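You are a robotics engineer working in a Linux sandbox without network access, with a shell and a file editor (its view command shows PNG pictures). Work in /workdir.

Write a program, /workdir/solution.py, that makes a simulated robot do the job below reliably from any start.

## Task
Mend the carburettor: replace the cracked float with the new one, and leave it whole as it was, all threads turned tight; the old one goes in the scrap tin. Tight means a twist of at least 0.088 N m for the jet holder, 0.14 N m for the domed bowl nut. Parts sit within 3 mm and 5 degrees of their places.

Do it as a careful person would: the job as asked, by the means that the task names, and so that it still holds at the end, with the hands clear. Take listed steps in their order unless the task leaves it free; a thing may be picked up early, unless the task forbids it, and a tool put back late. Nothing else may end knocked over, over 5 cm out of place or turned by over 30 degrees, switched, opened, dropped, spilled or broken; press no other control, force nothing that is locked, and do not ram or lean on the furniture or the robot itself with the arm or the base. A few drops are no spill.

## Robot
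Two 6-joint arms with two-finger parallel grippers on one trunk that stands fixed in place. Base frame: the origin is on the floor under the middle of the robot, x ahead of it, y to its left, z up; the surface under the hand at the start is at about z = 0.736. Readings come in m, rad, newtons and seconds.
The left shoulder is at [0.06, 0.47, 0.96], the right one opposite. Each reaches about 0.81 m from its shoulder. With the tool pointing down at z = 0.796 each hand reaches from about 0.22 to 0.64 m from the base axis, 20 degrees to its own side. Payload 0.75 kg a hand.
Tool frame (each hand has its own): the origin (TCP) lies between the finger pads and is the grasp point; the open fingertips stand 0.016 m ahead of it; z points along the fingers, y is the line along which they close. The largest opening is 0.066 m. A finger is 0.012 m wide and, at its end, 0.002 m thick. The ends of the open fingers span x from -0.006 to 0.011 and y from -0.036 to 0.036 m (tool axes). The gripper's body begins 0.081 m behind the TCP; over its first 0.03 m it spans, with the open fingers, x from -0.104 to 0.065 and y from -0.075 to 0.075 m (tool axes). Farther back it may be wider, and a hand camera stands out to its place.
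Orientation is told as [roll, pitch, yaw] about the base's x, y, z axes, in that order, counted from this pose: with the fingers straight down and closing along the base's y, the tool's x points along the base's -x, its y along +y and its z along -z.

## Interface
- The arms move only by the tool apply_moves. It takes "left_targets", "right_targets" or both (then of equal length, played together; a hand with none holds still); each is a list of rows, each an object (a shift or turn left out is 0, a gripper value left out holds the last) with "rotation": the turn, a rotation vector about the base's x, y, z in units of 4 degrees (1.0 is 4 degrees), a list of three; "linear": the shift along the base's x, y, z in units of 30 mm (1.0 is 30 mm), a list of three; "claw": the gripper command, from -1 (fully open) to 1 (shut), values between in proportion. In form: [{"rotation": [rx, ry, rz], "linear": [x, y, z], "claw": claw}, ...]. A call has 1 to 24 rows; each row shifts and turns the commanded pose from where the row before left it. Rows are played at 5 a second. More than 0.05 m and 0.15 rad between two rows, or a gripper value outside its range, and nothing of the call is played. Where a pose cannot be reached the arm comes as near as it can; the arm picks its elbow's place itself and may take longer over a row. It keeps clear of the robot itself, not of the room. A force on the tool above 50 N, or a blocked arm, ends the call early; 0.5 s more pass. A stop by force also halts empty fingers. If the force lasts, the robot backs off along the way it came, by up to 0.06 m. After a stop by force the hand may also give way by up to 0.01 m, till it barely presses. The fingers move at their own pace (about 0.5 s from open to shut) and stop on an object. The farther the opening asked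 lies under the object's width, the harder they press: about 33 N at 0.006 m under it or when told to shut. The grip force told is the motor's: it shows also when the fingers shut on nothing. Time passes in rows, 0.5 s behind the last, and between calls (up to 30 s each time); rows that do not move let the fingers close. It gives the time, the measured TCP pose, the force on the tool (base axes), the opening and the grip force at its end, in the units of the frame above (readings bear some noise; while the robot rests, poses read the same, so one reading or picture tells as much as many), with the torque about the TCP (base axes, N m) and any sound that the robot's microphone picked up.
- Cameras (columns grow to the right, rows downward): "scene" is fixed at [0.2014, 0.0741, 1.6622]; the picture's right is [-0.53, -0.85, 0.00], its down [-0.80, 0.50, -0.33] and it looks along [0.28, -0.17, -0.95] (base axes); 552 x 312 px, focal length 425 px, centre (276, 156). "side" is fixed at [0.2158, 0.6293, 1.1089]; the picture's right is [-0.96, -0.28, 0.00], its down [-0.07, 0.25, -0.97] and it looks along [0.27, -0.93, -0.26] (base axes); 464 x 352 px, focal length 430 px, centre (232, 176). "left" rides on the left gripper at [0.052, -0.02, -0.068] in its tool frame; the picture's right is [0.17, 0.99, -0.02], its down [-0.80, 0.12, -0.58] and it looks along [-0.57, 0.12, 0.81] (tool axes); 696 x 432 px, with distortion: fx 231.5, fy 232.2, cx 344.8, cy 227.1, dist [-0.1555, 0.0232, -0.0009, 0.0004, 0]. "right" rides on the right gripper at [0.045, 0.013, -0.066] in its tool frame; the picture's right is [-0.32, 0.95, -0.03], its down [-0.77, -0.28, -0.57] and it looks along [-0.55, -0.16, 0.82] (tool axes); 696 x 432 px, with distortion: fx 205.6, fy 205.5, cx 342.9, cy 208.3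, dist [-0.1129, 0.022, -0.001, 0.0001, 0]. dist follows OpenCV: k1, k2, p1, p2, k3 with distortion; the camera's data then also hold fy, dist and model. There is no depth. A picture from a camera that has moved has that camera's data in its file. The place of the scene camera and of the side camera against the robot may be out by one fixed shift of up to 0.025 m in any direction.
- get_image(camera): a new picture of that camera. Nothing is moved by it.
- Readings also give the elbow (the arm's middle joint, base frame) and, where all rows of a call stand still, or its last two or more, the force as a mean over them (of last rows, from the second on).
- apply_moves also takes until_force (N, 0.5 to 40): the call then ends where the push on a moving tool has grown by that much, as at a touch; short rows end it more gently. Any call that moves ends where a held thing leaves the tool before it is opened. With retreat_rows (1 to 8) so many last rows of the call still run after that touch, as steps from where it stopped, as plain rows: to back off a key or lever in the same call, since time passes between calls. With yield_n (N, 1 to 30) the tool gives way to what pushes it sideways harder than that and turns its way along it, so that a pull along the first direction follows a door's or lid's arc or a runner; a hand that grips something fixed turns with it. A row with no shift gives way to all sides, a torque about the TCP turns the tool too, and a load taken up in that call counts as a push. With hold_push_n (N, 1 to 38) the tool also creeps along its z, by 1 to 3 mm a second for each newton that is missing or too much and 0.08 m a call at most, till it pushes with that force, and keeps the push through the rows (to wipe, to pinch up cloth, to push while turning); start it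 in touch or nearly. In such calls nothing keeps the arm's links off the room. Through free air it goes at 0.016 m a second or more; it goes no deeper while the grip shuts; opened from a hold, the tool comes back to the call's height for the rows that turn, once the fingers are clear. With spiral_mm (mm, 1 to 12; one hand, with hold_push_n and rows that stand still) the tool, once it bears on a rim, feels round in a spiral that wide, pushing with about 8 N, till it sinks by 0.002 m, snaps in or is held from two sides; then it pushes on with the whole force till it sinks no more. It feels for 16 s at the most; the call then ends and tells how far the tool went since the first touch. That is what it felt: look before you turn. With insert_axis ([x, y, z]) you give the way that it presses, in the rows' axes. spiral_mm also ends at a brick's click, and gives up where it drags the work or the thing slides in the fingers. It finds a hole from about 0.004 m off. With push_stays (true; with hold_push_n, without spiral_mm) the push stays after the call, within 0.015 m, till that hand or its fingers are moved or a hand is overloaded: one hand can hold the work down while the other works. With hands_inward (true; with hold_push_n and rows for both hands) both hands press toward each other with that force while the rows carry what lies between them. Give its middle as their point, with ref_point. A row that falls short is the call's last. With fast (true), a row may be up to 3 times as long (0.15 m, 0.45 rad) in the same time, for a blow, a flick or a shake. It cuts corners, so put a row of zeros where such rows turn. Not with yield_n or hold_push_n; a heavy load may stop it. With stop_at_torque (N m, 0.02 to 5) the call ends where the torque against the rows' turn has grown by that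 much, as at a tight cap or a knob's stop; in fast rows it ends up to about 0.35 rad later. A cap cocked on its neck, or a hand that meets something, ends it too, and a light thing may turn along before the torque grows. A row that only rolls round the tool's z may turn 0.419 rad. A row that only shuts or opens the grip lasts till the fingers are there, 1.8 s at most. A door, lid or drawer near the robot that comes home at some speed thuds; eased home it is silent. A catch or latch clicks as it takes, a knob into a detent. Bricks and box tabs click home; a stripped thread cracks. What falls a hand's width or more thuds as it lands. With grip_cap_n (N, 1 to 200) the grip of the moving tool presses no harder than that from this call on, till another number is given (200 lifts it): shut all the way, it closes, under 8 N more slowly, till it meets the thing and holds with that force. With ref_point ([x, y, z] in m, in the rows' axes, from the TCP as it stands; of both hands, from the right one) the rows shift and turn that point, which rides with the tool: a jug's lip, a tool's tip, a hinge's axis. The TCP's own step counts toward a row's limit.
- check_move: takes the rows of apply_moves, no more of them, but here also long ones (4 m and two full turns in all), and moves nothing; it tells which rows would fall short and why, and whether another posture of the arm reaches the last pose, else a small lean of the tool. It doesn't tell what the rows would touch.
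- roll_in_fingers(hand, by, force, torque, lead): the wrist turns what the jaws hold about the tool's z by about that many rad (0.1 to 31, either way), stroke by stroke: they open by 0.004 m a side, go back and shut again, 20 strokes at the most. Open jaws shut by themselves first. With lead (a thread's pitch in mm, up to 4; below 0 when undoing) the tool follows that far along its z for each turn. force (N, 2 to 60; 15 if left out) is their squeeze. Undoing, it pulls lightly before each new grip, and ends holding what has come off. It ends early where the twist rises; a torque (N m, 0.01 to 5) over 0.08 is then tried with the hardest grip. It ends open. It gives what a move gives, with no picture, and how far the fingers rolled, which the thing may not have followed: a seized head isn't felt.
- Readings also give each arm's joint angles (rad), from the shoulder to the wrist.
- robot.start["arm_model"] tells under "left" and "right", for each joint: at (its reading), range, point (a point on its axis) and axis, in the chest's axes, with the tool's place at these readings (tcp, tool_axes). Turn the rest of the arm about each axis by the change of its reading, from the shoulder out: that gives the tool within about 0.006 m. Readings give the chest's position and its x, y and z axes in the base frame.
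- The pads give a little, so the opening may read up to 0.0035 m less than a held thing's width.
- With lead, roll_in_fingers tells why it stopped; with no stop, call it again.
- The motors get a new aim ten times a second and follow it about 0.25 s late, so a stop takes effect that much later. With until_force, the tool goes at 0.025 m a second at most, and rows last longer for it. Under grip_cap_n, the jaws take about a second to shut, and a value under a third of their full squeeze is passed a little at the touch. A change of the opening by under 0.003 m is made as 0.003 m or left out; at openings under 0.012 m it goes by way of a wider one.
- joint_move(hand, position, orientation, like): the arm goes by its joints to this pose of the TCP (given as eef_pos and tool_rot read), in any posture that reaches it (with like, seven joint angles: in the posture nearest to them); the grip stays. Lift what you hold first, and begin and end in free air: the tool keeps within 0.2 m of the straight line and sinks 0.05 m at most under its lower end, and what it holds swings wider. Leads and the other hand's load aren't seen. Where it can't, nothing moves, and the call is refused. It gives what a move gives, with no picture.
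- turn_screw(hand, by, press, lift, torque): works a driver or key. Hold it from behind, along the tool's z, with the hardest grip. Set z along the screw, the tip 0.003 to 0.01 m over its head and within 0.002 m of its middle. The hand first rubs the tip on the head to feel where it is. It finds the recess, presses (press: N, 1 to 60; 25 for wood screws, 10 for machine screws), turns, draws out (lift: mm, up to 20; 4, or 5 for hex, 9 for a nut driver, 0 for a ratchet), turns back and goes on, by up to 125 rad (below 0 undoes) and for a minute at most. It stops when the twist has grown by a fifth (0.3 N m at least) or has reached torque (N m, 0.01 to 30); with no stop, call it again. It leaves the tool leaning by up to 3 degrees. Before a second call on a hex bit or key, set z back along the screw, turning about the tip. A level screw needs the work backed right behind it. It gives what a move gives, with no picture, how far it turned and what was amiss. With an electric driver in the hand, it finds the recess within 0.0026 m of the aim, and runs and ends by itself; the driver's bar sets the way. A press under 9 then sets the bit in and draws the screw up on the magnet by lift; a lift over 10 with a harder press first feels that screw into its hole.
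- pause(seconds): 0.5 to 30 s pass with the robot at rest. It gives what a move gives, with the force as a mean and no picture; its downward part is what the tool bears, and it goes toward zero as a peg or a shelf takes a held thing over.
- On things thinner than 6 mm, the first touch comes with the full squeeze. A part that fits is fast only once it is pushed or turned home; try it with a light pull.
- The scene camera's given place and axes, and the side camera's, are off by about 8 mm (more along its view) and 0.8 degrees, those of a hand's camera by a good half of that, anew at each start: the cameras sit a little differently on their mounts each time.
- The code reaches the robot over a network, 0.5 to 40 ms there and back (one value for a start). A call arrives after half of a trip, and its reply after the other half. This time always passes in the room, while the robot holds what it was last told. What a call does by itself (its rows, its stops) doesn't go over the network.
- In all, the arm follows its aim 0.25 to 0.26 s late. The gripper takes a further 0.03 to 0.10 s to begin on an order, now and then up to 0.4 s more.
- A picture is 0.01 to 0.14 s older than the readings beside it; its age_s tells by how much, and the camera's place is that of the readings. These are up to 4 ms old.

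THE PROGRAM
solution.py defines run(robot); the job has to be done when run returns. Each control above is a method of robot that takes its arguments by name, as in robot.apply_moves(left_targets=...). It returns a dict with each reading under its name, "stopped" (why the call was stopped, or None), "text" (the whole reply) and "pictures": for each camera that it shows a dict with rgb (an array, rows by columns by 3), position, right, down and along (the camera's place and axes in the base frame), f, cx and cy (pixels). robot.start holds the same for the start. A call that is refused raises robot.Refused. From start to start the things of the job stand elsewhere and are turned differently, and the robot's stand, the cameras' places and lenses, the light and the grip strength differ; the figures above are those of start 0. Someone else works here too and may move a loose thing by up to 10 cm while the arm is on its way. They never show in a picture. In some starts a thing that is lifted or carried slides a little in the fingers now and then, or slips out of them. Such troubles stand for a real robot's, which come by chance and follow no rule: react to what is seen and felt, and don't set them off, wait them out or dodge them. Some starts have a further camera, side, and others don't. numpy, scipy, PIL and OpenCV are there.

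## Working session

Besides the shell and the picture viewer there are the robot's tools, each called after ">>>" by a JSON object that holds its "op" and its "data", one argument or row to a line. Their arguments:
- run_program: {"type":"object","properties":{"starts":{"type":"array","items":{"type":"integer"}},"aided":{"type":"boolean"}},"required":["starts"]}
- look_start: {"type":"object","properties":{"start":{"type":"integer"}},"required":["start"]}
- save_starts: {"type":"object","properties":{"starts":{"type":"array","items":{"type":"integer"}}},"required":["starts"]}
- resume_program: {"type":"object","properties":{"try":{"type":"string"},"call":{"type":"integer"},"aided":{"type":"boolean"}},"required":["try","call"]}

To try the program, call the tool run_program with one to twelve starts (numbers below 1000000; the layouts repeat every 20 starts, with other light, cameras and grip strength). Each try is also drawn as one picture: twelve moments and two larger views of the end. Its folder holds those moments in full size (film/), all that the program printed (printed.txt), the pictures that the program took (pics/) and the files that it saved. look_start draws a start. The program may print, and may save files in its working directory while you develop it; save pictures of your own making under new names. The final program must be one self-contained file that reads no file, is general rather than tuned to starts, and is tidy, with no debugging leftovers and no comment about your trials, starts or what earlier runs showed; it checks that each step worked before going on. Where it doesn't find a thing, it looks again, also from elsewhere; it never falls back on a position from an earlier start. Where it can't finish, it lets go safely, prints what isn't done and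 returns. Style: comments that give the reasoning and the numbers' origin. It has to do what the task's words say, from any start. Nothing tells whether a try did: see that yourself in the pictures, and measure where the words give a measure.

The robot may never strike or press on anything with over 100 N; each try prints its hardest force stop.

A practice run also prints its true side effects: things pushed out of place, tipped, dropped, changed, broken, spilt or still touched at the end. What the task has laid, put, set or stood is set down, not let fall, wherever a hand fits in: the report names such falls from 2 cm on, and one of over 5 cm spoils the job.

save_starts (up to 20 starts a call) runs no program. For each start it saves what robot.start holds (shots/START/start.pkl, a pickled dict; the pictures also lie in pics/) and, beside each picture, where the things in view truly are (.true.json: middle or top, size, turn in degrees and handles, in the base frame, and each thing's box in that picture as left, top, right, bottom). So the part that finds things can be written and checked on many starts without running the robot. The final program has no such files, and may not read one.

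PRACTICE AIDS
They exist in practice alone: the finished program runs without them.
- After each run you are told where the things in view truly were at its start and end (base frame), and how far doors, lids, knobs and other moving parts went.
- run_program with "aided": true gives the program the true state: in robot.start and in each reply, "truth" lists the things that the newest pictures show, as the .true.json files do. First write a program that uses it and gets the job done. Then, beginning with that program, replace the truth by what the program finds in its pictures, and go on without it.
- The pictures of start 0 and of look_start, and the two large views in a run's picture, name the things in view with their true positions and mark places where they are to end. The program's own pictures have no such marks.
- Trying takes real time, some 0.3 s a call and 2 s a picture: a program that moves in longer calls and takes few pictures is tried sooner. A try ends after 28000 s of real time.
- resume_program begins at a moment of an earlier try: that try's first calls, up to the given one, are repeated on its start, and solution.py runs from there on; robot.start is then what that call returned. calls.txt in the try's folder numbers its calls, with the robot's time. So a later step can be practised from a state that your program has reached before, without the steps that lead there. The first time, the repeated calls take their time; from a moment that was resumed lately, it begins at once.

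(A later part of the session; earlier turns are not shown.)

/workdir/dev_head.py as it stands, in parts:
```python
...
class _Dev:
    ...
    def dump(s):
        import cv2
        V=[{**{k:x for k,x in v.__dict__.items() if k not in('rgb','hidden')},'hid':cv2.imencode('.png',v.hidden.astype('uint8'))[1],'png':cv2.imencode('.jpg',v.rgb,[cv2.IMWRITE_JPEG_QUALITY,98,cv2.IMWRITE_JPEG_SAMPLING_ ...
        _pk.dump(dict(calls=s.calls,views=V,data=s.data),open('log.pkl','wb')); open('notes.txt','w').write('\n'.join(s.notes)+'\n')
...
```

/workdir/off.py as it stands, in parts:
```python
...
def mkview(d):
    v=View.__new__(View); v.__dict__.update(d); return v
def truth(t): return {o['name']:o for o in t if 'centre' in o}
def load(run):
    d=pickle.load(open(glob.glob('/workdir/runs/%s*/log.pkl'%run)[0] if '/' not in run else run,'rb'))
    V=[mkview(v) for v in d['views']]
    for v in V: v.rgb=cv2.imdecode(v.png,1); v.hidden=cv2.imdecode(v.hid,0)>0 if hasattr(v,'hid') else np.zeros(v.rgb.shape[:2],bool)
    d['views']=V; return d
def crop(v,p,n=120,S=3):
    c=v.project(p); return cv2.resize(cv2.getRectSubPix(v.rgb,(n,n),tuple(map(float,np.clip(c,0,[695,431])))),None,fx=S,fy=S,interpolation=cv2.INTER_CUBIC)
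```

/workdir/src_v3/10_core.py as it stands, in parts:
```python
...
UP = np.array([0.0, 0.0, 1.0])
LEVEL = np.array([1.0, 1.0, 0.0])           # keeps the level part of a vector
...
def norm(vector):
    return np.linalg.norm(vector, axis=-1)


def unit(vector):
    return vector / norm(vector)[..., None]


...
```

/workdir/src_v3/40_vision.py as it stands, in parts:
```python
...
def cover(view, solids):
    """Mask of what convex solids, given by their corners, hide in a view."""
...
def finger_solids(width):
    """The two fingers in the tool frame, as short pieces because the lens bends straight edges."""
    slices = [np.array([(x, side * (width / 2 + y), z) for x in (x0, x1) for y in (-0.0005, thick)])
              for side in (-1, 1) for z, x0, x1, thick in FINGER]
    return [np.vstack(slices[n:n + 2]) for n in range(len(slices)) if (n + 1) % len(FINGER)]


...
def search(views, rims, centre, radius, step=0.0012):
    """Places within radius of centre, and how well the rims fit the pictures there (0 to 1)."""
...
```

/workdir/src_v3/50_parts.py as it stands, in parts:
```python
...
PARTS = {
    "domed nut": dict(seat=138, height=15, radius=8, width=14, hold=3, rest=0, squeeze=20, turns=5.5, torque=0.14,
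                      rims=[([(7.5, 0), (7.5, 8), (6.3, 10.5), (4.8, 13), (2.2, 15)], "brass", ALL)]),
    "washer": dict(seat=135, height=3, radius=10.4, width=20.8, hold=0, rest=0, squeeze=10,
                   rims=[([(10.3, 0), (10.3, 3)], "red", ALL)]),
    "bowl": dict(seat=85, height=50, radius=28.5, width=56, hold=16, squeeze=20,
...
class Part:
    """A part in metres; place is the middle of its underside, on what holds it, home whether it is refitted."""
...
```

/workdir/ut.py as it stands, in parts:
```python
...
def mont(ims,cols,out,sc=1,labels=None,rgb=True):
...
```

```bash
cd /workdir && for s in 113 117 101; do echo "=== $s"; grep -v "^ *[0-9]* *T " runs/024_start$s/notes.txt | tail -n 42 | cut -c1-150; done
```

```text
=== 113
 925 inspect 0 0.9772
 925 body [ 0.03 -0.01  0.51] 0.9041 0.9753
 925 route right 0 0.4224
 925 == take baffle
 970 pre-grip [1.3 0.9 0.9] w29.6 F-1 
 971 gripped [1.4 0.9 0.9] w15.0 F0 
 992 drawn True [0.7 0.7 5.6] w15.0 F-2 
 993 == set baffle
1015 down [0.3 -0.2 -1.9] w15.0 F11 
1017 released [0.4 0.4 -0.6] w28.9 F-1 
1028 seen [-1.74  0.58  2.04] 1 0.8972
1028 CP 5
1044 body [-0.02  0.08  0.78] 0.8772 1
1044 route left 0.6109 1.222
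1065 body [-5.23  0.55 -1.56] 0.9186 0.8642
1065 == take cracked float
1126 pre-grip [-0.4 0.4 -0.9] w58.1 F0 
1127 gripped [-0.2 0.1 -0.7] w43.9 F2 
1169 drawn True [1.0 0.3 4.0] w43.2 F-1 
1170 == set cracked float
1181 tin 0.903 [6. 0. 0.]
1192 Traceback (most recent call last):
  File "solution.py", line 1534, in run
    job.move(*to_do[0])
    ~~~~~~~~^^^^^^^^^^^
  File "solution.py", line 1501, in move
    self.set_down(arm, part, lean, to)
    ~~~~~~~~~~~~~^^^^^^^^^^^^^^^^^^^^^
  File "solution.py", line 1291, in set_down
    if arm.creep(place - 0.014 * UP, R):
       ~~~~~~~~~^^^^^^^^^^^^^^^^^^^^^^^
  File "solution.py", line 400, in creep
    self.nudge(0.5 * error * LEVEL + way * stride * UP, R)
    ~~~~~~~~~~^^^^^^^^^^^^^^^^^^^^^^^^^^^^^^^^^^^^^^^^^^^^
  File "solution.py", line 369, in nudge
    self.play([np.linalg.solve(J.T @ J + np.diag(self.EASE ** -2), J.T @ wish)])
    ~~~~~~~~~^^^^^^^^^^^^^^^^^^^^^^^^^^^^^^^^^^^^^^^^^^^^^^^^^^^^^^^^^^^^^^^^^^^
  File "solution.py", line 286, in play
    raise Trouble("the %s arm would leave its joints' range" % self.side)
<run_path>.Trouble: the left arm would leave its joints' range

1192 END 7
=== 117
1519 done up 0.868 0.06 [-0.1 -0.1 3.1] w15.2 F-4 
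1529 regrip [0.7 -0.2 -0.2] w15.2 F-0 
1543 done up 1.696 0.06 [0.3 0.4 5.6] w15.2 F0 
1551 regrip [-0.1 -0.2 -0.3] w15.2 F-0 
1568 done up 2.523 0.08 [-0.4 0.7 4.4] w15.2 F0 
1576 regrip [-0.7 0.2 -0.3] w15.2 F1 
1615 done up 3.369 0.07 [-1.0 1.6 3.6] w15.2 F0 
1625 regrip [-1.3 -1.2 1.0] w15.0 F0 
1666 done up 4.194 0.05 [-1.3 1.3 2.8] w15.2 F1 
1675 regrip [-1.3 -0.7 0.4] w15.2 F-0 
1684 snug after 4.238 [-0.01  0.03  0.11  0.13] 0.04 0.02
1707 regrip [-0.3 -0.4 0.7] w15.4 F-1 
1741 STOP stopped in row 1 (left hand): the held thing left the tool; the commanded pose is now the measured one
1742 MISHAP the left arm was stopped on its way [303.75 144.73 861.04]
1744 released [0.4 0.3 0.0] w29.9 F-1 
1780 inspect 0.015 0.08751
1786 seen [   0.61   13.78 -110.81] 0.0003397 -0.1
1786 seen [   1.74   43.7  -110.81] 0.4256 0.328
1792 seen [ -13.8    -5.4  -110.81] 0 -0.1
1792 seen [  33.73    2.32 -110.81] 0.4516 0.3789
1798 seen [  -6.6     5.38 -110.81] 0.002382 -0.09706
1798 seen [  -5.92   27.91 -110.81] 0.5001 0.3867
1804 seen [  -5.53   13.83 -110.81] 0.04443 -0.07425
1804 seen [   6.23   24.02 -110.81] 0.5878 0.4852
1810 seen [ -13.79   -1.81 -110.81] 0.005372 -0.09998
1810 seen [   3.92   38.7  -110.81] 0.4517 0.3605
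1816 seen [ -13.8    -5.4  -110.81] 0 -0.1
1816 seen [-127.36 -145.83 -110.81] 0.2631 0.1643
1822 seen [ -13.8    -5.4  -110.81] 0 -0.1
1822 seen [  18.31 -148.83 -110.81] 0.2218 0.1602
1822 Traceback (most recent call last):
  File "solution.py", line 1534, in run
    job.move(*to_do[0])
    ~~~~~~~~^^^^^^^^^^^
  File "solution.py", line 1507, in move
    self.track_down(arm, part, lean)
    ~~~~~~~~~~~~~~~^^^^^^^^^^^^^^^^^
  File "solution.py", line 1142, in track_down
    raise Trouble("the %s cannot be found" % part.name)
<run_path>.Trouble: the jet holder cannot be found

1825 END 4
=== 101
1725 == put jet holder
1756 contact [0.6 0.5 2.0] w16.3 F8 
1775 done up 0.8714 0.06 [3.5 -0.7 3.9] w16.3 F-4 
1789 regrip [0.4 -4.3 -3.1] w16.3 F7 
1804 done up 1.699 0.06 [3.1 -10.3 2.7] w16.3 F-1 
1817 regrip [3.4 -5.0 -1.1] w16.3 F0 
1831 done up 2.527 0.06 [4.0 -10.2 2.4] w16.3 F-0 
1843 regrip [4.5 -5.4 -0.5] w16.3 F2 
1883 done up 3.351 0.05 [4.4 -9.6 1.9] w16.3 F-0 
1894 regrip [5.2 -6.0 -0.3] w16.3 F10 
1940 snug after 4.176 [ 0.01 -0.03  0.07  0.19] 0.1 0.03
1951 regrip [3.8 -4.0 -0.3] w16.0 F2 
1964 twists [0.   0.14 0.18 0.19]
1964 tight [2.8 -7.2 1.5] w16.0 F5 
1968 released [0.4 0.4 -0.8] w31.2 F-0 
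1993 inspect 0 0.4054
1996 seen [ -13.8    -5.4  -117.94] 0 -0.1
1996 seen [  22.87  -36.84 -117.94] 0.3734 0.2644
2002 seen [ -13.8    -5.4  -117.94] 0 -0.1
2002 seen [  39.49   -2.03 -117.94] 0.5025 0.3987
2011 seen [ -13.8    -5.4  -117.94] 0 -0.1
2011 seen [  35.66  173.24 -117.94] 0.5635 0.4568
2020 seen [ -14.59    4.22 -117.94] 0.02155 -0.1
2020 seen [  38.87  172.76 -117.94] 0.4596 0.3685
2027 seen [ -18.31    6.92 -117.94] 0.04812 -0.08416
2027 seen [-205.78  -75.45 -117.94] 0.3686 0.2771
2033 seen [  -0.55  -14.49 -117.94] 0.04288 -0.08203
2033 seen [  -1.76  -27.13 -117.94] 0.337 0.2476
2039 seen [   8.82  -13.69 -117.94] 0.002159 -0.1
2039 seen [ -31.12  -29.03 -117.94] 0.4182 0.3202
2039 Traceback (most recent call last):
  File "solution.py", line 1534, in run
    job.move(*to_do[0])
    ~~~~~~~~^^^^^^^^^^^
  File "solution.py", line 1507, in move
    self.track_down(arm, part, lean)
    ~~~~~~~~~~~~~~~^^^^^^^^^^^^^^^^^
  File "solution.py", line 1142, in track_down
    raise Trouble("the %s cannot be found" % part.name)
<run_path>.Trouble: the jet holder cannot be found

2042 END 4
```

```bash
cd /workdir && for s in 102 109 112; do echo "=== $s"; grep -v "^ *[0-9]* *T " runs/024_start$s/notes.txt | tail -n 42 | cut -c1-150; done; grep -h "MISHAP\|STOP\|RESURVEY" runs/024_*/notes.txt | cut -c1-100
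```

```text
=== 102
1331 seen [0.9  0.87 0.  ] 0.9949 0.8992
1349 body [ 0.03  0.08 -0.86] 0.8207 0.939
1349 route right 0 0
1349 == pick baffle
1357 seen [ 0.02  0.09 -0.  ] 0.9851 0.8981
1361 seen [-0.37 -0.5  -0.  ] 0.9878 0.6737
1393 pre-grip [2.0 1.6 -8.8] w24.1 F-1 
1393 MISHAP the fingers did not get round the baffle [ 318.99 -308.53  755.12]
1395 released [0.0 0.0 0.0] w28.1 F-3 
1412 seen [0.86 0.89 0.  ] 0.9895 0.8974
1430 body [-0.11  0.09 -0.52] 0.8121 0.9444
1430 route right 0 0
1430 == pick baffle
1436 seen [-0.08  0.14 -0.  ] 0.9861 0.8998
1440 seen [-0.4  -0.56 -0.  ] 0.9867 0.6552
1472 pre-grip [1.2 0.6 -9.2] w24.1 F2 
1473 gripped [1.0 0.7 -9.2] w14.2 F0 
1479 == put baffle
1495 contact [0.9 0.3 35.4] w14.2 F11 
1520 sank 0.0024 [-0.2 -5.0 40.7] w14.2 F1 
1528 contact [0.3 -5.1 13.1] w14.2 F11 
1556 MISHAP the baffle slipped out of the fingers [343.13 -13.58 873.93]
1558 released [-0.3 0.2 -0.0] w28.7 F1 
1592 inspect 0 0.5928
1597 seen [  -8.69   -3.8  -110.09] 0.09902 -0.007551
1597 seen [  44.61  -19.73 -110.09] 0.6471 0.5508
1604 seen [  -5.86  -12.25 -110.09] 0.1838 0.08391
1604 seen [  29.71   56.18 -110.09] 0.7878 0.6418
1619 body [ 0.2  -0.12 -0.51] 0.81 0.963
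1619 route right 0 inf
1619 Traceback (most recent call last):
  File "solution.py", line 1534, in run
    job.move(*to_do[0])
    ~~~~~~~~^^^^^^^^^^^
  File "solution.py", line 1493, in move
    arm, lean = self.route(part, [part.place] + goals)
                ~~~~~~~~~~^^^^^^^^^^^^^^^^^^^^^^^^^^^^
  File "solution.py", line 1218, in route
    raise Trouble("the %s is out of reach" % part.name)
<run_path>.Trouble: the baffle is out of reach

1622 END 5
=== 109
2201 inspect 0 0.7132
2201 CP 10
2201 body [ 0.06 -0.26 -2.64] 1 1
2201 route right 0 0
2201 == pick washer
2207 seen [-0.43 -0.25  0.  ] 1 0.9
2211 seen [-0.48  0.35 -0.  ] 1 0.7181
2237 pre-grip [-0.2 -0.5 -2.7] w28.5 F4 
2238 gripped [0.3 -3.0 -2.4] w18.1 F1 
2246 == put washer
2268 contact [0.5 1.1 8.9] w18.5 F8 
2289 sank 0.0024 [-2.0 2.7 15.0] w18.5 F6 
2290 STOP stopped in row 2 (right hand): the held thing left the tool; the commanded pose is now the measured one
2291 MISHAP the washer slipped out of the fingers [ 326.23 -112.15  873.86]
2293 released [0.5 0.0 0.0] w34.4 F1 
2317 inspect 0 0.3624
2322 seen [ -11.28   -8.88 -132.18] 0.01234 -0.09594
2322 seen [ -20.67   15.13 -132.18] 0.2693 0.1694
2328 seen [ -13.8    -5.4  -132.18] 0 -0.1
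2328 seen [  23.09  -24.25 -132.18] 0.4077 0.3243
2337 seen [ -13.8    -5.4  -132.18] 0 -0.1
2337 seen [  64.73  159.64 -132.18] 0.332 0.2469
2343 seen [  -9.7    -9.02 -132.18] 0.04054 -0.07646
2343 seen [ -19.97  -15.02 -132.18] 0.3083 0.2664
2349 seen [ -15.72   -6.37 -132.18] 0.1477 -0.05378
2349 seen [ -17.04   -5.11 -132.18] 0.2487 0.1389
2355 seen [ -17.62    2.31 -132.18] 0.1092 -0.0617
2355 seen [ -18.32    2.21 -132.18] 0.2676 0.1722
2361 seen [   6.99  -13.89 -132.18] 0.06798 -0.03653
2361 seen [   9.22  -17.6  -132.18] 0.2201 0.1251
2361 Traceback (most recent call last):
  File "solution.py", line 1534, in run
    job.move(*to_do[0])
    ~~~~~~~~^^^^^^^^^^^
  File "solution.py", line 1507, in move
    self.track_down(arm, part, lean)
    ~~~~~~~~~~~~~~~^^^^^^^^^^^^^^^^^
  File "solution.py", line 1142, in track_down
    raise Trouble("the %s cannot be found" % part.name)
<run_path>.Trouble: the washer cannot be found

2364 END 2
=== 112
2571 seen [-0.66  0.42 -0.  ] 0.7681 0.4657
2606 pre-grip [-0.6 0.1 -1.5] w65.9 F0 
2607 gripped [-0.6 0.1 -1.5] w55.8 F-0 
2616 == put bowl
2667 contact [0.5 0.2 8.4] w55.8 F7 
2677 sank 0.0012 [1.3 1.3 15.0] w55.8 F4 
2686 contact [1.4 1.9 0.1] w55.4 F7 
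2690 released [0.5 -0.4 -0.0] w65.5 F-0 
2722 inspect 0 0.6369
2722 CP 10
2722 body [ 1.68  1.84 -3.93] 1 1
2722 route right 0 0
2722 == pick washer
2728 seen [0.3  0.18 0.  ] 1 0.9
2732 seen [-1.11 -0.03 -0.  ] 1 0.7549
2757 pre-grip [0.5 0.5 -1.4] w28.5 F4 
2758 gripped [1.0 0.1 -1.5] w18.7 F2 
2768 == put washer
2794 contact [0.2 -0.1 4.3] w18.7 F8 
2815 sank 0.0024 [-4.7 -3.3 5.6] w16.8 F-0 
2819 contact [-4.4 -3.6 -3.6] w16.4 F11 
2824 released [-0.2 0.2 0.1] w34.3 F-0 
2847 inspect 0 0.6031
2847 CP 11
2847 body [ 0.87  1.34 -5.92] 0.431 0.6625
2847 body [ 44.09 -22.38   3.  ] 0.4602 0.2241
2864 body [ 1.28  1.22 -6.  ] 0.4305 0.625
2864 body [ 43.74 -21.25   3.03] 0.6229 0.2292
2880 body [12.21 -7.85 -0.18] 0.3137 0.325
2880 body [-3.5  76.27  2.95] 0.5043 0.5769
2880 Traceback (most recent call last):
  File "solution.py", line 1534, in run
    job.move(*to_do[0])
    ~~~~~~~~^^^^^^^^^^^
  File "solution.py", line 1491, in move
    self.locate_body(self.main)
    ~~~~~~~~~~~~~~~~^^^^^^^^^^^
  File "solution.py", line 1072, in locate_body
    raise Trouble("the carburettor is no longer where it stood")
<run_path>.Trouble: the carburettor is no longer where it stood

2883 END 1
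1399 MISHAP the fingers did not get round the baffle [ 515.21 -275.85  743.08]
1470 MISHAP the fingers did not get round the baffle [ 515.54 -276.2   742.41]
1631 MISHAP the baffle did not go over the stud [405.87 -55.29 863.46]
2565 MISHAP the domed nut did not go over the stud [405.81 -59.26 884.76]
1311 MISHAP the new float did not go over the stud [433.28 -54.05 819.39]
1317 MISHAP the fingers did not get round the baffle [ 318.47 -309.11  755.01]
1393 MISHAP the fingers did not get round the baffle [ 318.99 -308.53  755.12]
1556 MISHAP the baffle slipped out of the fingers [343.13 -13.58 873.93]
1218 MISHAP the new float has been moved [ 324.82 -281.99  798.89]
1352 MISHAP the baffle did not go over the stud [319.52 -92.2  890.05]
1540 MISHAP the baffle did not go over the stud [319.2  -88.69 867.38]
1750 MISHAP the baffle did not go over the stud [319.96 -87.33 867.59]
1867 MISHAP the fingers did not get round the baffle [ 335.17 -273.85  757.3 ]
2015 MISHAP the baffle did not go over the stud [320.9  -86.54 867.7 ]
2518 MISHAP the jet holder does not get tight [323.36 -82.85 864.9 ]
 431 MISHAP the fingers did not get round the washer [335.72  14.74 865.34]
1255 MISHAP the baffle has been moved [ 491.27 -499.73  768.54]
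1406 MISHAP the baffle did not go over the stud [ 327.78 -112.86  859.34]
2290 STOP stopped in row 2 (right hand): the held thing left the tool; the commanded pose is now the
2291 MISHAP the washer slipped out of the fingers [ 326.23 -112.15  873.86]
1829 MISHAP the bowl has been moved [ 443.67 -479.76  811.02]
1427 MISHAP the new float did not go over the stud [391.45 -78.42 842.16]
1673 MISHAP the new float did not go over the stud [394.56 -78.38 830.39]
2001 MISHAP the fingers did not get round the baffle [ 400.63 -328.45  748.93]
 436 STOP stopped in row 15 (right hand): the held thing left the tool; the commanded pose is now th
 437 MISHAP the washer slipped out of the fingers [ 481.8  -471.18  760.4 ]
 897 MISHAP the fingers did not get round the baffle [485.75 -77.45 851.49]
1741 STOP stopped in row 1 (left hand): the held thing left the tool; the commanded pose is now the 
1742 MISHAP the left arm was stopped on its way [303.75 144.73 861.04]
1296 MISHAP the fingers did not get round the baffle [ 489.51 -308.69  752.89]
2175 MISHAP the fingers did not get round the domed nut [ 438.27 -229.49  749.93]
2254 MISHAP the fingers did not get round the domed nut [ 438.89 -230.77  749.89]
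2329 MISHAP the fingers did not get round the domed nut [ 438.69 -230.08  749.79]
```

```bash
cd /workdir && sed -n '/== set baffle/,/CP 5/p' runs/024_start102/notes.txt | cut -c1-150; sed -n '/CP 7/,/MISHAP the baffle slipped/p' runs/024_start102/notes.txt | cut -c1-150; head -8 runs/024_start102/notes.txt; cat off.py ut.py calls.py t_s.py; cat dev.py 2>/dev/null | head -90; ls
```

```text
 864 == set baffle
 873      T ttor body [345, -2, 817] y-79 t0 fle plate [320, -307, 780] y-108 t1
 896 down [0.2 -0.9 -7.3] w15.2 F13 
 898 released [0.0 0.0 0.0] w28.1 F-1 
 906      T ttor body [345, -2, 817] y-79 t0 fle plate [319, -308, 751] y-108 t0
 909 seen [-2.79  0.99  7.31] 0.9893 0.8975
 909 CP 5
1268 CP 7
1268 body [-0.08 -0.08 -0.71] 0.7986 0.9568
1268 route right 0 0
1268 == pick baffle
1276 seen [-0.57  0.58 -0.  ] 0.9919 0.8979
1280 seen [-0.2  -1.08 -0.  ] 0.9806 0.6674
1317 pre-grip [2.0 1.4 -8.9] w23.8 F-1 
1317 MISHAP the fingers did not get round the baffle [ 318.47 -309.11  755.01]
1318      T ttor body [345, -2, 817] y-79 t0 fle plate [319, -308, 751] y-108 t0
1319 released [0.0 0.0 0.0] w29.0 F-2 
1331 seen [0.9  0.87 0.  ] 0.9949 0.8992
1349 body [ 0.03  0.08 -0.86] 0.8207 0.939
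1349 route right 0 0
1349 == pick baffle
1357 seen [ 0.02  0.09 -0.  ] 0.9851 0.8981
1361 seen [-0.37 -0.5  -0.  ] 0.9878 0.6737
1393 pre-grip [2.0 1.6 -8.8] w24.1 F-1 
1393 MISHAP the fingers did not get round the baffle [ 318.99 -308.53  755.12]
1394      T ttor body [345, -2, 817] y-79 t0 fle plate [320, -307, 751] y-108 t0
1395 released [0.0 0.0 0.0] w28.1 F-3 
1412 seen [0.86 0.89 0.  ] 0.9895 0.8974
1430 body [-0.11  0.09 -0.52] 0.8121 0.9444
1430 route right 0 0
1430 == pick baffle
1436 seen [-0.08  0.14 -0.  ] 0.9861 0.8998
1440 seen [-0.4  -0.56 -0.  ] 0.9867 0.6552
1472 pre-grip [1.2 0.6 -9.2] w24.1 F2 
1473 gripped [1.0 0.7 -9.2] w14.2 F0 
1474      T ttor body [345, -2, 817] y-79 t0 fle plate [321, -304, 751] y-108 t0
1479 == put baffle
1486      T ttor body [345, -2, 817] y-79 t0 fle plate [348, 3, 908] y-82 t1
1495 contact [0.9 0.3 35.4] w14.2 F11 
1496      T ttor body [345, -2, 817] y-79 t0 fle plate [349, 4, 893] y-81 t1
1520 sank 0.0024 [-0.2 -5.0 40.7] w14.2 F1 
1528 contact [0.3 -5.1 13.1] w14.2 F11 
1529      T ttor body [345, -2, 817] y-79 t0 fle plate [348, -1, 871] y-81 t1
1556 MISHAP the baffle slipped out of the fingers [343.13 -13.58 873.93]
   0 == survey
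  56 right carb 0.6344 [348.    -4.   886.53] 0.7615 [ -2.58 -13.92  -2.   -11.77  14.83  -2.02]
  56 left carb 0.6394 [328.   -12.   878.35] 0.7473 [ -0.08  -0.    -0.02 -78.71  31.74  51.72]
  78 main right foot [346.83  -4.8  761.53] scale 0.944 share 0.9706
  93 touch [0.8 0.1 -1.0] w0.0 F10 
 105 tin 0.9341 [482.83  67.2  761.53] 1.361
 105 float 0.9545 0.3894 [ 400.   -254.8   769.03]
 105 CP 0
import glob,pickle,sys,time,types
src=''.join(open(f).read() for f in sorted(glob.glob('/workdir/src/*.py')))
class _D:
    def __getattr__(s,k): return lambda *a,**k:None
DEV=_D()
exec(compile(src,'SRC','exec'))
from ut import *
np.set_printoptions(suppress=True,linewidth=200,precision=2)
def mkview(d):
    v=View.__new__(View); v.__dict__.update(d); return v
def truth(t): return {o['name']:o for o in t if 'centre' in o}
def load(run):
    d=pickle.load(open(glob.glob('/workdir/runs/%s*/log.pkl'%run)[0] if '/' not in run else run,'rb'))
    V=[mkview(v) for v in d['views']]
    for v in V: v.rgb=cv2.imdecode(v.png,1); v.hidden=cv2.imdecode(v.hid,0)>0 if hasattr(v,'hid') else np.zeros(v.rgb.shape[:2],bool)
    d['views']=V; return d
def crop(v,p,n=120,S=3):
    c=v.project(p); return cv2.resize(cv2.getRectSubPix(v.rgb,(n,n),tuple(map(float,np.clip(c,0,[695,431])))),None,fx=S,fy=S,interpolation=cv2.INTER_CUBIC)
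import cv2,numpy as np
def mont(ims,cols,out,sc=1,labels=None,rgb=True):
    o=[]
    for k,im in enumerate(ims):
        im=np.clip(im,0,255).astype(np.uint8)
        if im.ndim==2: im=np.dstack([im]*3)
        im=np.ascontiguousarray(im[:,:,::-1] if rgb else im)
        if sc!=1: im=cv2.resize(im,None,fx=sc,fy=sc,interpolation=cv2.INTER_CUBIC if sc>1 else cv2.INTER_AREA)
        if labels is not None: cv2.putText(im,str(labels[k]),(3,12),0,0.42,(0,255,255),1)
        o.append(im)
    H=max(i.shape[0] for i in o); W=max(i.shape[1] for i in o)
    M=np.zeros(((len(o)+cols-1)//cols*H,cols*W,3),np.uint8)
    for k,i in enumerate(o): M[k//cols*H:k//cols*H+i.shape[0],k%cols*W:k%cols*W+i.shape[1]]=i
    cv2.imwrite(out,M)
def plot(series,W=1300,H=200,title=''):
    im=np.full((H,W,3),255,np.uint8); S=[np.asarray(s,float) for s in series]
    lo=min(np.nanmin(s) for s in S); hi=max(np.nanmax(s) for s in S)+1e-9
    cols=[(0,0,0),(220,0,0),(0,150,0),(0,0,220),(200,120,0),(150,0,150)]
    for s,c in zip(S,cols):
        p=np.c_[50+np.arange(len(s))/max(1,len(s)-1)*(W-55),H-6-(s-lo)/(hi-lo)*(H-12)]
        cv2.polylines(im,[(p*16).astype(np.int32)],False,c,1,cv2.LINE_AA,4)
    cv2.putText(im,'%.1f'%hi,(0,14),0,.4,(0,0,0)); cv2.putText(im,'%.1f'%lo,(0,H-4),0,.4,(0,0,0)); cv2.putText(im,title,(0,H//2),0,.4,(0,0,0)); im[-1]=180
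    return im
from off import *
d=load(sys.argv[1]); a,b=int(sys.argv[2]),int(sys.argv[3]); ref=None
f1=lambda v,k=1,n=1:'['+' '.join('%.*f'%(n,x*k) for x in v)+']'
for i in range(a,min(b,len(d['calls'])),int(sys.argv[4]) if len(sys.argv)>4 else 1):
    k=d['calls'][i]
    if 'p' not in k: continue
    p=k['p']
    if ref is None: ref=p; print('ref',f1(ref,1e3))
    print(i+1,f1(p-ref,1e3),'t',f1(k['R'][:2,2],57.3),'r%.2f w%.1f g%.0f'%(k['q'][5],k['w']*1e3,k['g']),'F',f1(k['f']),'%.2f'%k['m'][2],f1(k['lead'],1e3,0) if 'lead' in k else '',(k['reply']['stopped'] or '')[30:60])
from off import *
import os
def mkjob(d,cp):
    S=d['data'][cp]; st=d['data'].get('start0',d['data']['start'])
    job=Job(types.SimpleNamespace(start=st)); job.__dict__.update(S['job']); job.parts={}
    for k,x in S['parts'].items():
        p=job.parts[k]=Part(k,job.mm,**PARTS[k]); p.__dict__.update({a:b for a,b in x.items() if a in('place','on','home')})
    for a,(x,o) in zip(job.arms,S['arms']): a.__dict__.update(x); a.kin.move(o)
    job.main=job.arms[S['main']]; return job
def cps(d): return sorted((int(k[2:]) for k in d['data'] if k.startswith('cp')))
if __name__=='__main__':
    ims=[];lab=[]
    for run in ['019_start35','019_start8','021_start5','021_start8','021_start35','021_start113','021_start114']:
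        d=load(run); job=mkjob(d,'cp%d'%min(3,cps(d)[-1])); b=job.parts['bowl']
        L=open('runs/%s/notes.txt'%run).read().splitlines(); seen={int(l.split()[0]) for l in L if ' seen ' in l}
        if b.on=='stud': b.place=[k['p'] for k in d['calls'] if 'p' in k and k['tag']=='set bowl' and k['w']<.06][-1]
        for v in [v for v in d['views'] if v.call in seen and 'bowl' in v.tag][:5]:
            out=[]
            c=np.r_[b.place[:2],job.table]
            A=(BOWL_RINGS,"any",ALL); H=([(3.3,50)],"dark",ALL); G=(BOWL_RINGS[2:],"grey",ALL)
            for rims in ([A],[H],[G],[A,H],[A,H,G]):
                pl,sc=search([v],scaled(rims,job.mm),c,0.13); near=norm(pl-c)<0.008; far=norm(pl-c)>0.015
                out.append('%.2f/%.2f %s'%(sc[near].max(),sc[far].max(),np.round((pl[near][sc[near].argmax()]-c)[:2]*1e3)))
            print(run,v.call,*out); ims.append(crop(v,c+UP*.03,100,2)); lab.append(v.call)
    mont(ims,7,'pics/a.png',labels=lab)
base.py
build.py
calls.py
dev_head.py
dev_tail.py
ed.py
fitm.py
lib.py
mont.py
moved.py
off.py
old_vision.py
pics
resume.py
runs
sfm.py
shots
solution.py
src
src_v1
src_v2
src_v3
start0
t_b.py
t_bare.py
t_cal.py
t_cam.py
t_f.py
t_fit.py
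t_g.py
t_o.py
t_p.py
t_park.py
t_plan.py
t_r.py
t_room.py
t_s.py
t_stud.py
t_tin.py
t_v.py
t_w.py
tab.py
ut.py
x1.py
x_common.py
x_washer.py
```

```bash
cd /workdir && cat dev_head.py | head -80; for s in 100 101 102 104 106 107 109 110 112 113 117 119; do echo "== $s"; sed -n 2,5p runs/024_start$s/notes.txt | cut -c1-130; grep " down " runs/024_start$s/notes.txt | awk '{printf "%s ", $5}'; echo; done
```

```text
import pickle as _pk, traceback as _tb, time as _time, base64 as _b64, zlib as _zl
class _Dev:
    def __init__(s): s.calls=[]; s.views=[]; s.notes=[]; s.data={}; s.tag=''
    def __getattr__(s,k): return lambda *a,**k:None
    def note(s,*a):
        import numpy as np
        with np.printoptions(suppress=True,precision=2,linewidth=200):
            s.notes.append('%4d '%len(s.calls)+' '.join(('%.4g'%x if isinstance(x,float) else str(x)) for x in a))
    def view(s,v,arm): v.call=len(s.calls); v.tag=s.tag; v.side=arm.side; v.p=arm.tcp; v.pt=arm.p; v.Rt=arm.R; v.width=arm.width; v.load=arm.load and arm.load.name; s.views.append(v)
    def snap(s,arm):
        if 'truth' not in s.data['start']: return
        arm.look(); T=[o for o in s.calls[-1]['reply'].get('truth',[]) if 'centre' in o]; key=s.tag.split()[-1]
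        s.note('     T',*['%s %s y%.0f t%s'%(o['name'][-9:],[round(x*1e3) for x in o['centre']],o['yaw'],o.get('tilt')) for o in T if o['name'].endswith('body') or key in o['name'].replace('bowl nut','nut').replace('float bowl','bowl')])
    def st(s,a,c,*x):
        f1=lambda v,k=1,n=1:'['+' '.join('%.*f'%(n,x*k) for x in v)+']'
        s.note(*x,f1(a.p-c,1e3),'w%.1f'%(a.width*1e3),'F%.0f'%a.force[2],a.reply.get('sound',''))
    def checkpoint(s,job,n):
        def flat(o): return {k:v for k,v in o.__dict__.items() if k not in('robot','kin','reply','load','arms','parts','main','working','last_round')}
        s.keep('cp%d'%n,_pk.loads(_pk.dumps(dict(n=n,job=flat(job),arms=[(flat(a),a.kin.origin) for a in job.arms],parts={k:flat(p) for k,p in job.parts.items()},main=job.arms.index(job.main),working=job.arms.index(job.working)))))
        s.note('CP',n)
    def mark(s,t): s.tag=t; s.note('==',t)
    def keep(s,k,v): s.data[k]=v
    def took(s,arm):
        if s.calls and hasattr(arm,"aim"): s.calls[-1].update(side=arm.side,p=arm.p,R=arm.R,q=arm.q,w=arm.width,g=arm.squeeze,f=arm.force,m=arm.moment,lead=arm.kin.pose(arm.aim)[0]-arm.kin.pose(arm.motors)[0],lag=arm.aim-arm.motors)
    def dump(s):
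        import cv2
        V=[{**{k:x for k,x in v.__dict__.items() if k not in('rgb','hidden')},'hid':cv2.imencode('.png',v.hidden.astype('uint8'))[1],'png':cv2.imencode('.jpg',v.rgb,[cv2.IMWRITE_JPEG_QUALITY,98,cv2.IMWRITE_JPEG_SAMPLING_FACTOR,cv2.IMWRITE_JPEG_SAMPLING_FACTOR_444])[1]} for v in s.views]
        _pk.dump(dict(calls=s.calls,views=V,data=s.data),open('log.pkl','wb')); open('notes.txt','w').write('\n'.join(s.notes)+'\n')
DEV=_Dev()
class _Robot:
    def __init__(s,r): s._r=r; s.start=r.start; s.Refused=r.Refused; DEV.keep('start',dict(r.start))
    def __getattr__(s,k):
        def f(**a):
            r=getattr(s._r,k)(**a)
            DEV.calls.append(dict(name=k,tag=DEV.tag,args={x:(len(y) if x.endswith('targets') else y) for x,y in a.items()},reply={x:y for x,y in r.items() if x!='pictures'}))
            return r
        return f
== 100
  56 right carb 0.6509 [406.   -52.   871.29] 0.7403 [-1.94 -6.94  2.46 40.55 41.43 72.92]
  56 left carb 0.6484 [438.   -44.   875.91] 0.7389 [ -3.18   3.86  -6.95  98.02 -28.07   4.27]
  77 main right foot [405.68 -53.86 740.29] scale 0.9922 share 0.9216
  93 touch [0.1 -0.1 0.7] w0.0 F7 
-2.5] 1.8] -0.3] -4.2] 0.0] -0.8] -0.4] -0.3] 
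== 101
  56 right carb 0.6524 [436.   -52.   866.15] 0.7351 [  0.89   1.61   1.35 -22.86  19.54  43.88]
  56 left carb 0.674 [446.   -38.   873.45] 0.7365 [-2.51 -2.64 -0.28 77.13  4.1  28.48]
  77 main right foot [433.48 -54.22 735.15] scale 0.9809 share 0.9902
 101 touch [0.6 0.4 3.5] w0.0 F10 
-1.9] 0.8] -2.0] -1.5] -1.1] -0.7] -9.2] 
== 102
  56 right carb 0.6344 [348.    -4.   886.53] 0.7615 [ -2.58 -13.92  -2.   -11.77  14.83  -2.02]
  56 left carb 0.6394 [328.   -12.   878.35] 0.7473 [ -0.08  -0.    -0.02 -78.71  31.74  51.72]
  78 main right foot [346.83  -4.8  761.53] scale 0.944 share 0.9706
  93 touch [0.8 0.1 -1.0] w0.0 F10 
-8.4] -3.2] -5.8] -6.6] -7.3] -3.7] 
== 104
  56 right carb 0.7042 [ 370.   -100.    890.71] 0.7597 [ -2.96 -15.04 -11.28  63.22   9.09   4.35]
  56 left carb 0.6685 [ 372.   -110.    885.81] 0.7548 [  2.33  -4.3   -5.28 -27.49  -1.63   1.55]
  69 main right foot [369.69 -99.94 759.71] scale 0.9687 share 0.7549
  90 touch [0.5 -0.0 -0.7] w0.0 F14 
0.0] 3.0] 0.6] -0.2] -1.8] -0.8] -3.8] 
== 106
  56 right carb 0.6554 [318.   -88.   879.99] 0.749 [ 1.15 -7.34  2.89 -2.51 21.94 40.27]
  56 left carb 0.574 [326.   -86.   875.54] 0.7445 [-1.98  0.49  1.35 24.48 -2.41 27.45]
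  77 main right foot [317.63 -88.08 748.99] scale 0.9569 share 0.9109
  96 touch [0.3 -0.2 1.5] w0.0 F14 
-0.7] 1.2] -2.1] 0.3] -1.7] -0.7] -2.2] -2.3] -2.2] -2.1] 
== 107
  56 right carb 0.6984 [336.    20.   865.33] 0.7403 [  2.7    2.08  -1.94  23.95  -9.73 -63.39]
  56 left carb 0.7225 [332.    20.   870.94] 0.7399 [-2.89  4.02 -3.51 24.48 41.19 38.47]
  73 main left foot [332.8   19.07 739.94] scale 0.9523 share 0.9902
  97 touch [0.1 0.0 -0.3] w0.0 F12 
-1.2] 2.8] -1.2] 0.3] 0.0] -0.3] 
== 109
  56 right carb 0.7022 [ 330.   -108.    872.38] 0.7414 [ -0.4   -0.45  -1.14 -20.15  -3.78  11.9 ]
  56 left carb 0.6521 [ 326.  -102.   870.6] 0.7396 [ -2.52   1.22  -1.94  30.3   27.32 -29.99]
  69 main right foot [ 329.56 -108.74  741.38] scale 0.9532 share 0.901
  86 touch [0.6 0.3 1.5] w0.0 F12 
-2.2] 0.9] -2.9] -2.1] -2.3] -1.4] -2.4] 
== 110
  56 right carb 0.7008 [336.   -46.   879.59] 0.7486 [  2.52 -14.2    5.33  23.48 -24.75  78.91]
  56 left carb 0.6938 [332.   -48.   874.49] 0.7435 [  0.05  -4.83   5.23  -9.3    5.11 -23.08]
  75 main right foot [337.01 -44.95 748.59] scale 0.9463 share 0.9208
  94 touch [0.9 -0.2 0.1] w0.0 F13 
-1.0] 2.5] -0.5] 0.3] 0.2] -0.7] 
== 112
  56 right carb 0.6463 [396.   -80.   878.69] 0.7477 [ -1.78 -10.06   6.77   1.02 -31.94  10.09]
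  56 left carb 0.6939 [402.   -68.   883.78] 0.7468 [ -0.3   -5.8    1.54  81.11   8.35 -34.53]
  72 main right foot [395.57 -80.56 747.69] scale 0.9709 share 0.8713
  92 touch [0.7 -0.4 2.5] w0.0 F11 
-3.2] 2.2] -1.1] -1.2] -1.0] -2.2] -10.0] -5.5] 
== 113
  56 right carb 0.6358 [480.  -80.  875.8] 0.7388 [  2.74  -5.57   6.46 -29.29 -12.99 -14.65]
  56 left carb 0.5697 [466.   -84.   867.19] 0.7362 [  3.47   0.09  -3.62 -63.08  34.3   21.51]
  76 main right foot [483.08 -78.6  738.8 ] scale 0.9866 share 0.9703
 102 touch [0.9 0.2 -0.4] w0.0 F13 
-4.0] -1.3] -1.5] -1.9] 
== 117
  82 right carb 0.5096 [312.   140.   875.49] 0.7505 [  0.53   0.47  -0.19  -7.9   17.44 -14.3 ]
  82 left carb 0.6645 [308.   142.   873.49] 0.7485 [-3.04  2.69  2.84 24.32 27.99 25.88]
 102 main left foot [307.31 142.43 748.49] scale 0.939 share 0.7941
 129 touch [0.1 -0.5 0.6] w0.0 F13 
-0.0] 3.6] -1.5] 0.4] -0.3] 0.5] 
== 119
  56 right carb 0.6412 [340.  -76.  883.1] 0.7521 [ -0.69  -4.89  -2.66 -34.21 -23.95  33.45]
  56 left carb 0.6698 [334.  -62.  877.1] 0.7461 [-4.89  3.61 -2.64 64.13 28.54 21.75]
  73 main right foot [340.18 -75.03 752.1 ] scale 0.9437 share 0.8333
  93 touch [0.3 -0.0 -0.1] w0.0 F11 
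-2.2] 1.0] -2.6] -1.5] -1.7] -2.1] 
```

```bash
cd /workdir && cat > t_e.py <<'E'
from off import *
import re
def short(n): return {'domed nut':'domed bowl nut','washer':'red fibre washer','bowl':'float bowl','jet holder':'jet holder','baffle':'baffle plate','new float':'float','cracked float':'cracked float'}[n]
def lite(run): return pickle.load(open('/workdir/runs/%s/log.pkl'%run,'rb'))
if __name__=='__main__':
  for run in sorted(glob.glob('runs/%s*'%sys.argv[1])):
    run=run[5:]; d=lite(run); out=[]; last=None
    for v in d['views']:
        if v['tag'].startswith('put') and v['load']:
            if last is not None and last['tag']==v['tag']: last=v; continue
            T=truth(d['calls'][v['call']-1]['reply']['truth']); n=short(v['load'])
            if n in T and 'carburettor body' in T:
                e=np.array(T[n]['centre'])-T['carburettor body']['centre']
                # believed foot: the line that the descent follows
                ps=[k['p'] for k in d['calls'][v['call']:v['call']+12] if 'p' in k]
                e=e-(v['pt']-np.median(ps[4:],0)); R=v['Rt']; x=unit(R[:,0]*LEVEL); y=R[:,1]
                out.append('%s@%d %.1f %.1f t%s'%(v['load'][:3],v['call'],e@x*1e3,(e*LEVEL)@y*1e3,T[n].get('tilt')))
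        last=v
    print(run[9:],' | '.join(out))
E
python3 t_e.py 024; python3 t_e.py 021
```

```text
100 new@1269 -1.8 1.2 t1 | baf@1564 -2.5 -0.3 t0 | baf@1776 -2.5 -0.7 t0 | jet@1904 -1.2 -0.3 t0 | bow@2249 -0.4 -0.8 t0 | was@2396 0.3 -1.0 t0 | dom@2511 0.1 0.2 t1 | dom@2704 0.4 -1.0 t0
101 new@1258 1.5 0.8 t1 | new@1461 -2.6 0.8 t7 | baf@1601 -3.3 0.3 t3 | jet@1733 -2.9 -1.0 t1
102 new@1174 -3.8 0.5 t0 | baf@1486 -7.5 -0.4 t1
104 new@1289 -3.1 -1.5 t0 | baf@1413 -3.3 -1.4 t0 | jet@1599 0.2 0.4 t1 | bow@1988 -1.6 -2.3 t0 | was@2128 -0.7 -0.0 t0 | dom@2234 0.5 0.9 t1
106 new@1175 -2.5 -0.1 t0 | baf@1299 -4.4 -0.3 t0 | baf@1476 -2.1 0.7 t1 | baf@1678 -2.5 -0.4 t0 | baf@1946 -3.4 0.4 t0 | baf@2148 -1.3 0.7 t0 | jet@2276 -1.4 -0.3 t0 | jet@2694 1.0 -0.9 t0 | bow@2986 -1.8 -1.0 t1 | was@3124 -1.8 -0.6 t1 | dom@3225 0.6 -0.2 t1
107 new@1245 0.4 -0.3 t0 | baf@1391 -1.1 -0.2 t1 | jet@1500 0.4 -0.0 t1 | bow@1849 -1.3 0.2 t1 | was@1998 0.3 -0.1 t0 | dom@2106 -0.7 -0.5 t0
109 new@1150 -2.2 0.3 t0 | baf@1343 -1.8 0.1 t1 | baf@1533 -4.7 0.3 t1 | jet@1712 -1.6 0.2 t0 | bow@2111 -2.1 1.3 t0 | was@2255 -1.9 0.8 t0
110 new@1200 -1.3 -1.0 t1 | baf@1361 -2.2 -0.7 t0 | jet@1522 -0.8 0.5 t0 | bow@1931 -2.0 0.0 t1 | was@2061 -0.6 0.3 t1 | dom@2174 -0.4 -0.7 t2
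112 new@1300 -3.3 0.7 t0 | new@1599 -2.4 0.5 t0 | new@1841 -2.7 -0.3 t0 | baf@2097 -3.2 -0.5 t1 | jet@2277 -1.4 -0.2 t1 | bow@2622 -2.2 0.8 t0 | was@2774 -1.8 0.6 t0
113 
117 new@1201 -0.5 -0.1 t1 | baf@1346 0.0 -0.3 t0 | jet@1476 -0.9 -0.1 t1
119 new@1164 -2.7 1.0 t0 | baf@1379 -2.0 0.9 t0 | jet@1554 -1.4 -0.5 t0 | bow@1915 -3.0 0.3 t0 | was@2065 -2.2 -0.1 t0 | dom@2428 -0.3 0.6 t1
113 
114 new@1540 -1.5 0.6 t0 | baf@1780 -4.4 -0.4 t0 | baf@1989 -0.4 -1.5 t0 | jet@2128 -0.1 -0.3 t0 | bow@2499 -1.7 -0.5 t0 | was@2667 -0.4 0.6 t0 | dom@2772 0.8 0.1 t0
117 
35 new@1280 -0.8 -0.2 t1 | baf@1408 -2.6 0.6 t1 | jet@1540 -1.5 -1.0 t1 | bow@1834 -1.4 1.9 t1 | was@2031 -1.0 0.6 t1 | dom@2136 -0.5 -1.4 t2
5 
8 new@1346 -2.3 0.4 t1 | baf@1507 -1.2 0.2 t3 | jet@1631 -0.4 0.2 t4 | bow@2031 -1.8 0.9 t2 | was@2216 -0.5 0.6 t0 | dom@2316 -0.5 0.2 t0
```

```bash
cd /workdir && cat > t_e2.py <<'E'
from t_e import *
import collections
A=collections.defaultdict(list);B=collections.defaultdict(list);Z=collections.defaultdict(list)
for run in sorted(glob.glob('runs/024*')):
    run=run[5:]; d=lite(run); L=open('runs/%s/notes.txt'%run).read().splitlines(); V=d['views']
    byc={v['call']:v for v in V}
    for i,l in enumerate(L):
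        if ' seen ' in l and ' down ' in ''.join(L[i-3:i]):
            v=byc[int(l.split()[0])]; e=np.array([float(x) for x in re.search(r'\[(.*)\]',l).group(1).split()])
            A[v['tag'][4:]].append(e@unit(v['Rt'][:,0]*LEVEL)); Z[v['tag'][4:]].append(e[2])
    for a,b in zip(V,V[1:]):
        if b['tag'].startswith('pick') and b['load'] and not a['load']:
            n=short(b['load']); Ta,Tb=[truth(d['calls'][v['call']-1]['reply']['truth']) for v in (a,b)]
            if n in Ta and n in Tb: B[b['load']].append((np.array(Tb[n]['centre'])-Ta[n]['centre'])@unit(b['Rt'][:,0]*LEVEL)*1e3)
np.set_printoptions(precision=1)
for k in A: print('seen-hand x',k,np.array(A[k])); print('          z',k,np.array(Z[k]))
for k in B: print('pushed',k,np.array(B[k]))
E
python3 t_e2.py
```

```text
seen-hand x domed nut [-0.   0.4  1.3  2.1  0.   0.1  0.9 -0.9  0.6  0.1 -1.3 -0.8  0.6]
          z domed nut [ 2.1  0.1  1.6  8.7 -0.  -0.7  0.8  1.4  1.   3.1  4.   0.1  2.2]
seen-hand x washer [ 0.1  1.6  1.6  0.5 -0.2 -0.2  0.8 -0.3 -1.  -0.9  0.7]
          z washer [-2.  -2.3  2.8 -3.7 -2.6 -4.1 -0.9 -3.2 -2.2 -4.  -1.9]
seen-hand x bowl [ 0.7  3.4  2.6  0.4  0.3  0.5  1.1  0.9  0.5  2.2 -0.3  1.1]
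          z bowl [ 0.1  2.   5.7 -0.6  2.   1.1  2.9  0.7  1.2  1.3  1.2  2.4]
seen-hand x jet holder [ 0.8  1.6  2.4 -0.2  0.6  0.6  1.4  0.6  0.2  2.8 -0.3  0.4]
          z jet holder [ 1.8  1.4  6.4  0.2 -0.4 -0.9  2.  -0.1  1.3  1.5 -0.8  1.6]
seen-hand x baffle [ 1.4 -1.6  0.8  1.9  1.1  1.  -3.7 -2.  -1.3 -1.5 -0.   0.6 -1.5  0.9  0.8  1.2 -0.6  1.3]
          z baffle [-1.9  0.3  0.9  7.3  1.8  1.4  2.2  2.   1.9  2.  -0.2  2.1  2.4 -0.1  1.1  2.  -1.1  1.8]
seen-hand x cracked float [-0.4 -1.6 -5.4  1.5  0.7  0.4 -0.5 -0.5 -0.2 -0.1 -2.   0.7]
          z cracked float [-3.2 -3.2  1.7 -3.3 -1.4 -3.3 -4.2 -2.6 -3.5 -2.  -4.5 -2. ]
seen-hand x new float [ 2.9 -0.5 -1.8]
          z new float [9.1 8.8 5.2]
pushed new float [ 0.   0.  -0.1  0.  -0.4 -0.7  0.  -0.2  0.1 -0.1 -0.7  0.3 -0.5 -0.5]
pushed baffle [-2.6 -2.6 -1.7 -2.4 -1.7 -3.6 -1.2 -2.  -2.   0.8 -0.8 -1.  -2.7 -1.4 -1.8  0.7 -1.3]
pushed jet holder [-1.4  0.1  0.  -0.6 -0.4  0.   0.2  0.5  0.  -0.4]
pushed bowl [ 0.  -0.  -0.2 -1.   0.1 -0.1 -0.1  0.9]
pushed washer [ 0.   0.  -0.9  0.9 -1.2  0.  -0.3  0.6]
pushed domed nut [-0.4  0.4 -0.7  0.   0.   0.   0. ]
pushed cracked float [0.]
```

```bash
cd /workdir && cat > t_h.py <<'E'
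from t_e import *
import os
def samples():
    if os.path.exists('held.pkl'): return pickle.load(open('held.pkl','rb'))
    S=[]
    for run in sorted(glob.glob('runs/024*')+glob.glob('runs/021*')):
        run=run[5:]; d=lite(run); last=None
        if 'cp0' not in d['data']: continue
        mm=d['data']['cp0']['job']['mm']
        for v in d['views']:
            if v['load']:
                T=truth(d['calls'][v['call']-1]['reply']['truth']); n=short(v['load']); first=not(last['tag']==v['tag'] and last['load']); e=None
                if v['tag'].startswith('put') and first and n in T and 'carburettor body' in T:
                    e=np.array(T[n]['centre'])-T['carburettor body']['centre']
                    ps=[k['p'] for k in d['calls'][v['call']:v['call']+12] if 'p' in k]
                    e=(e-(v['pt']-np.median(ps[4:],0)))*LEVEL
                S.append(dict(run=run,mm=mm,v=v,first=first,e=e,T=T,tilt=T.get(n,{}).get('tilt')))
            last=v
    pickle.dump(S,open('held.pkl','wb')); return S
def mk(s):
    v=mkview(s['v']); v.rgb=cv2.imdecode(v.png,1)
    v.hidden=cover(v,[v.p+c@v.Rt.T for c in finger_solids(v.width)]); return v,Part(v.load,s['mm'],**PARTS[v.load])
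if __name__=='__main__':
    S=samples(); ims=[];lab=[]
    for name in ['new float','baffle','jet holder','bowl','washer','domed nut']:
        for s in [s for s in S if s['e'] is not None and s['v']['load']==name][-13::2][:7]:
            v,p=mk(s); n=int(3.2*p.radius/norm(v.C-v.pt-UP*p.height*.7)*v.K[0,0])+20
            ims.append(cv2.resize(crop(v,v.pt+UP*p.height*.7,n,1),(200,200),interpolation=cv2.INTER_CUBIC)); lab.append('%s %.1f'%(s['run'][9:],s['e']@v.Rt[:,0]*1e3))
        while len(ims)%7: ims.append(np.zeros((200,200,3))); lab.append('')
    mont(ims,7,'pics/a.png',labels=lab)
E
python3 t_h.py
```

```text
(no output)
```

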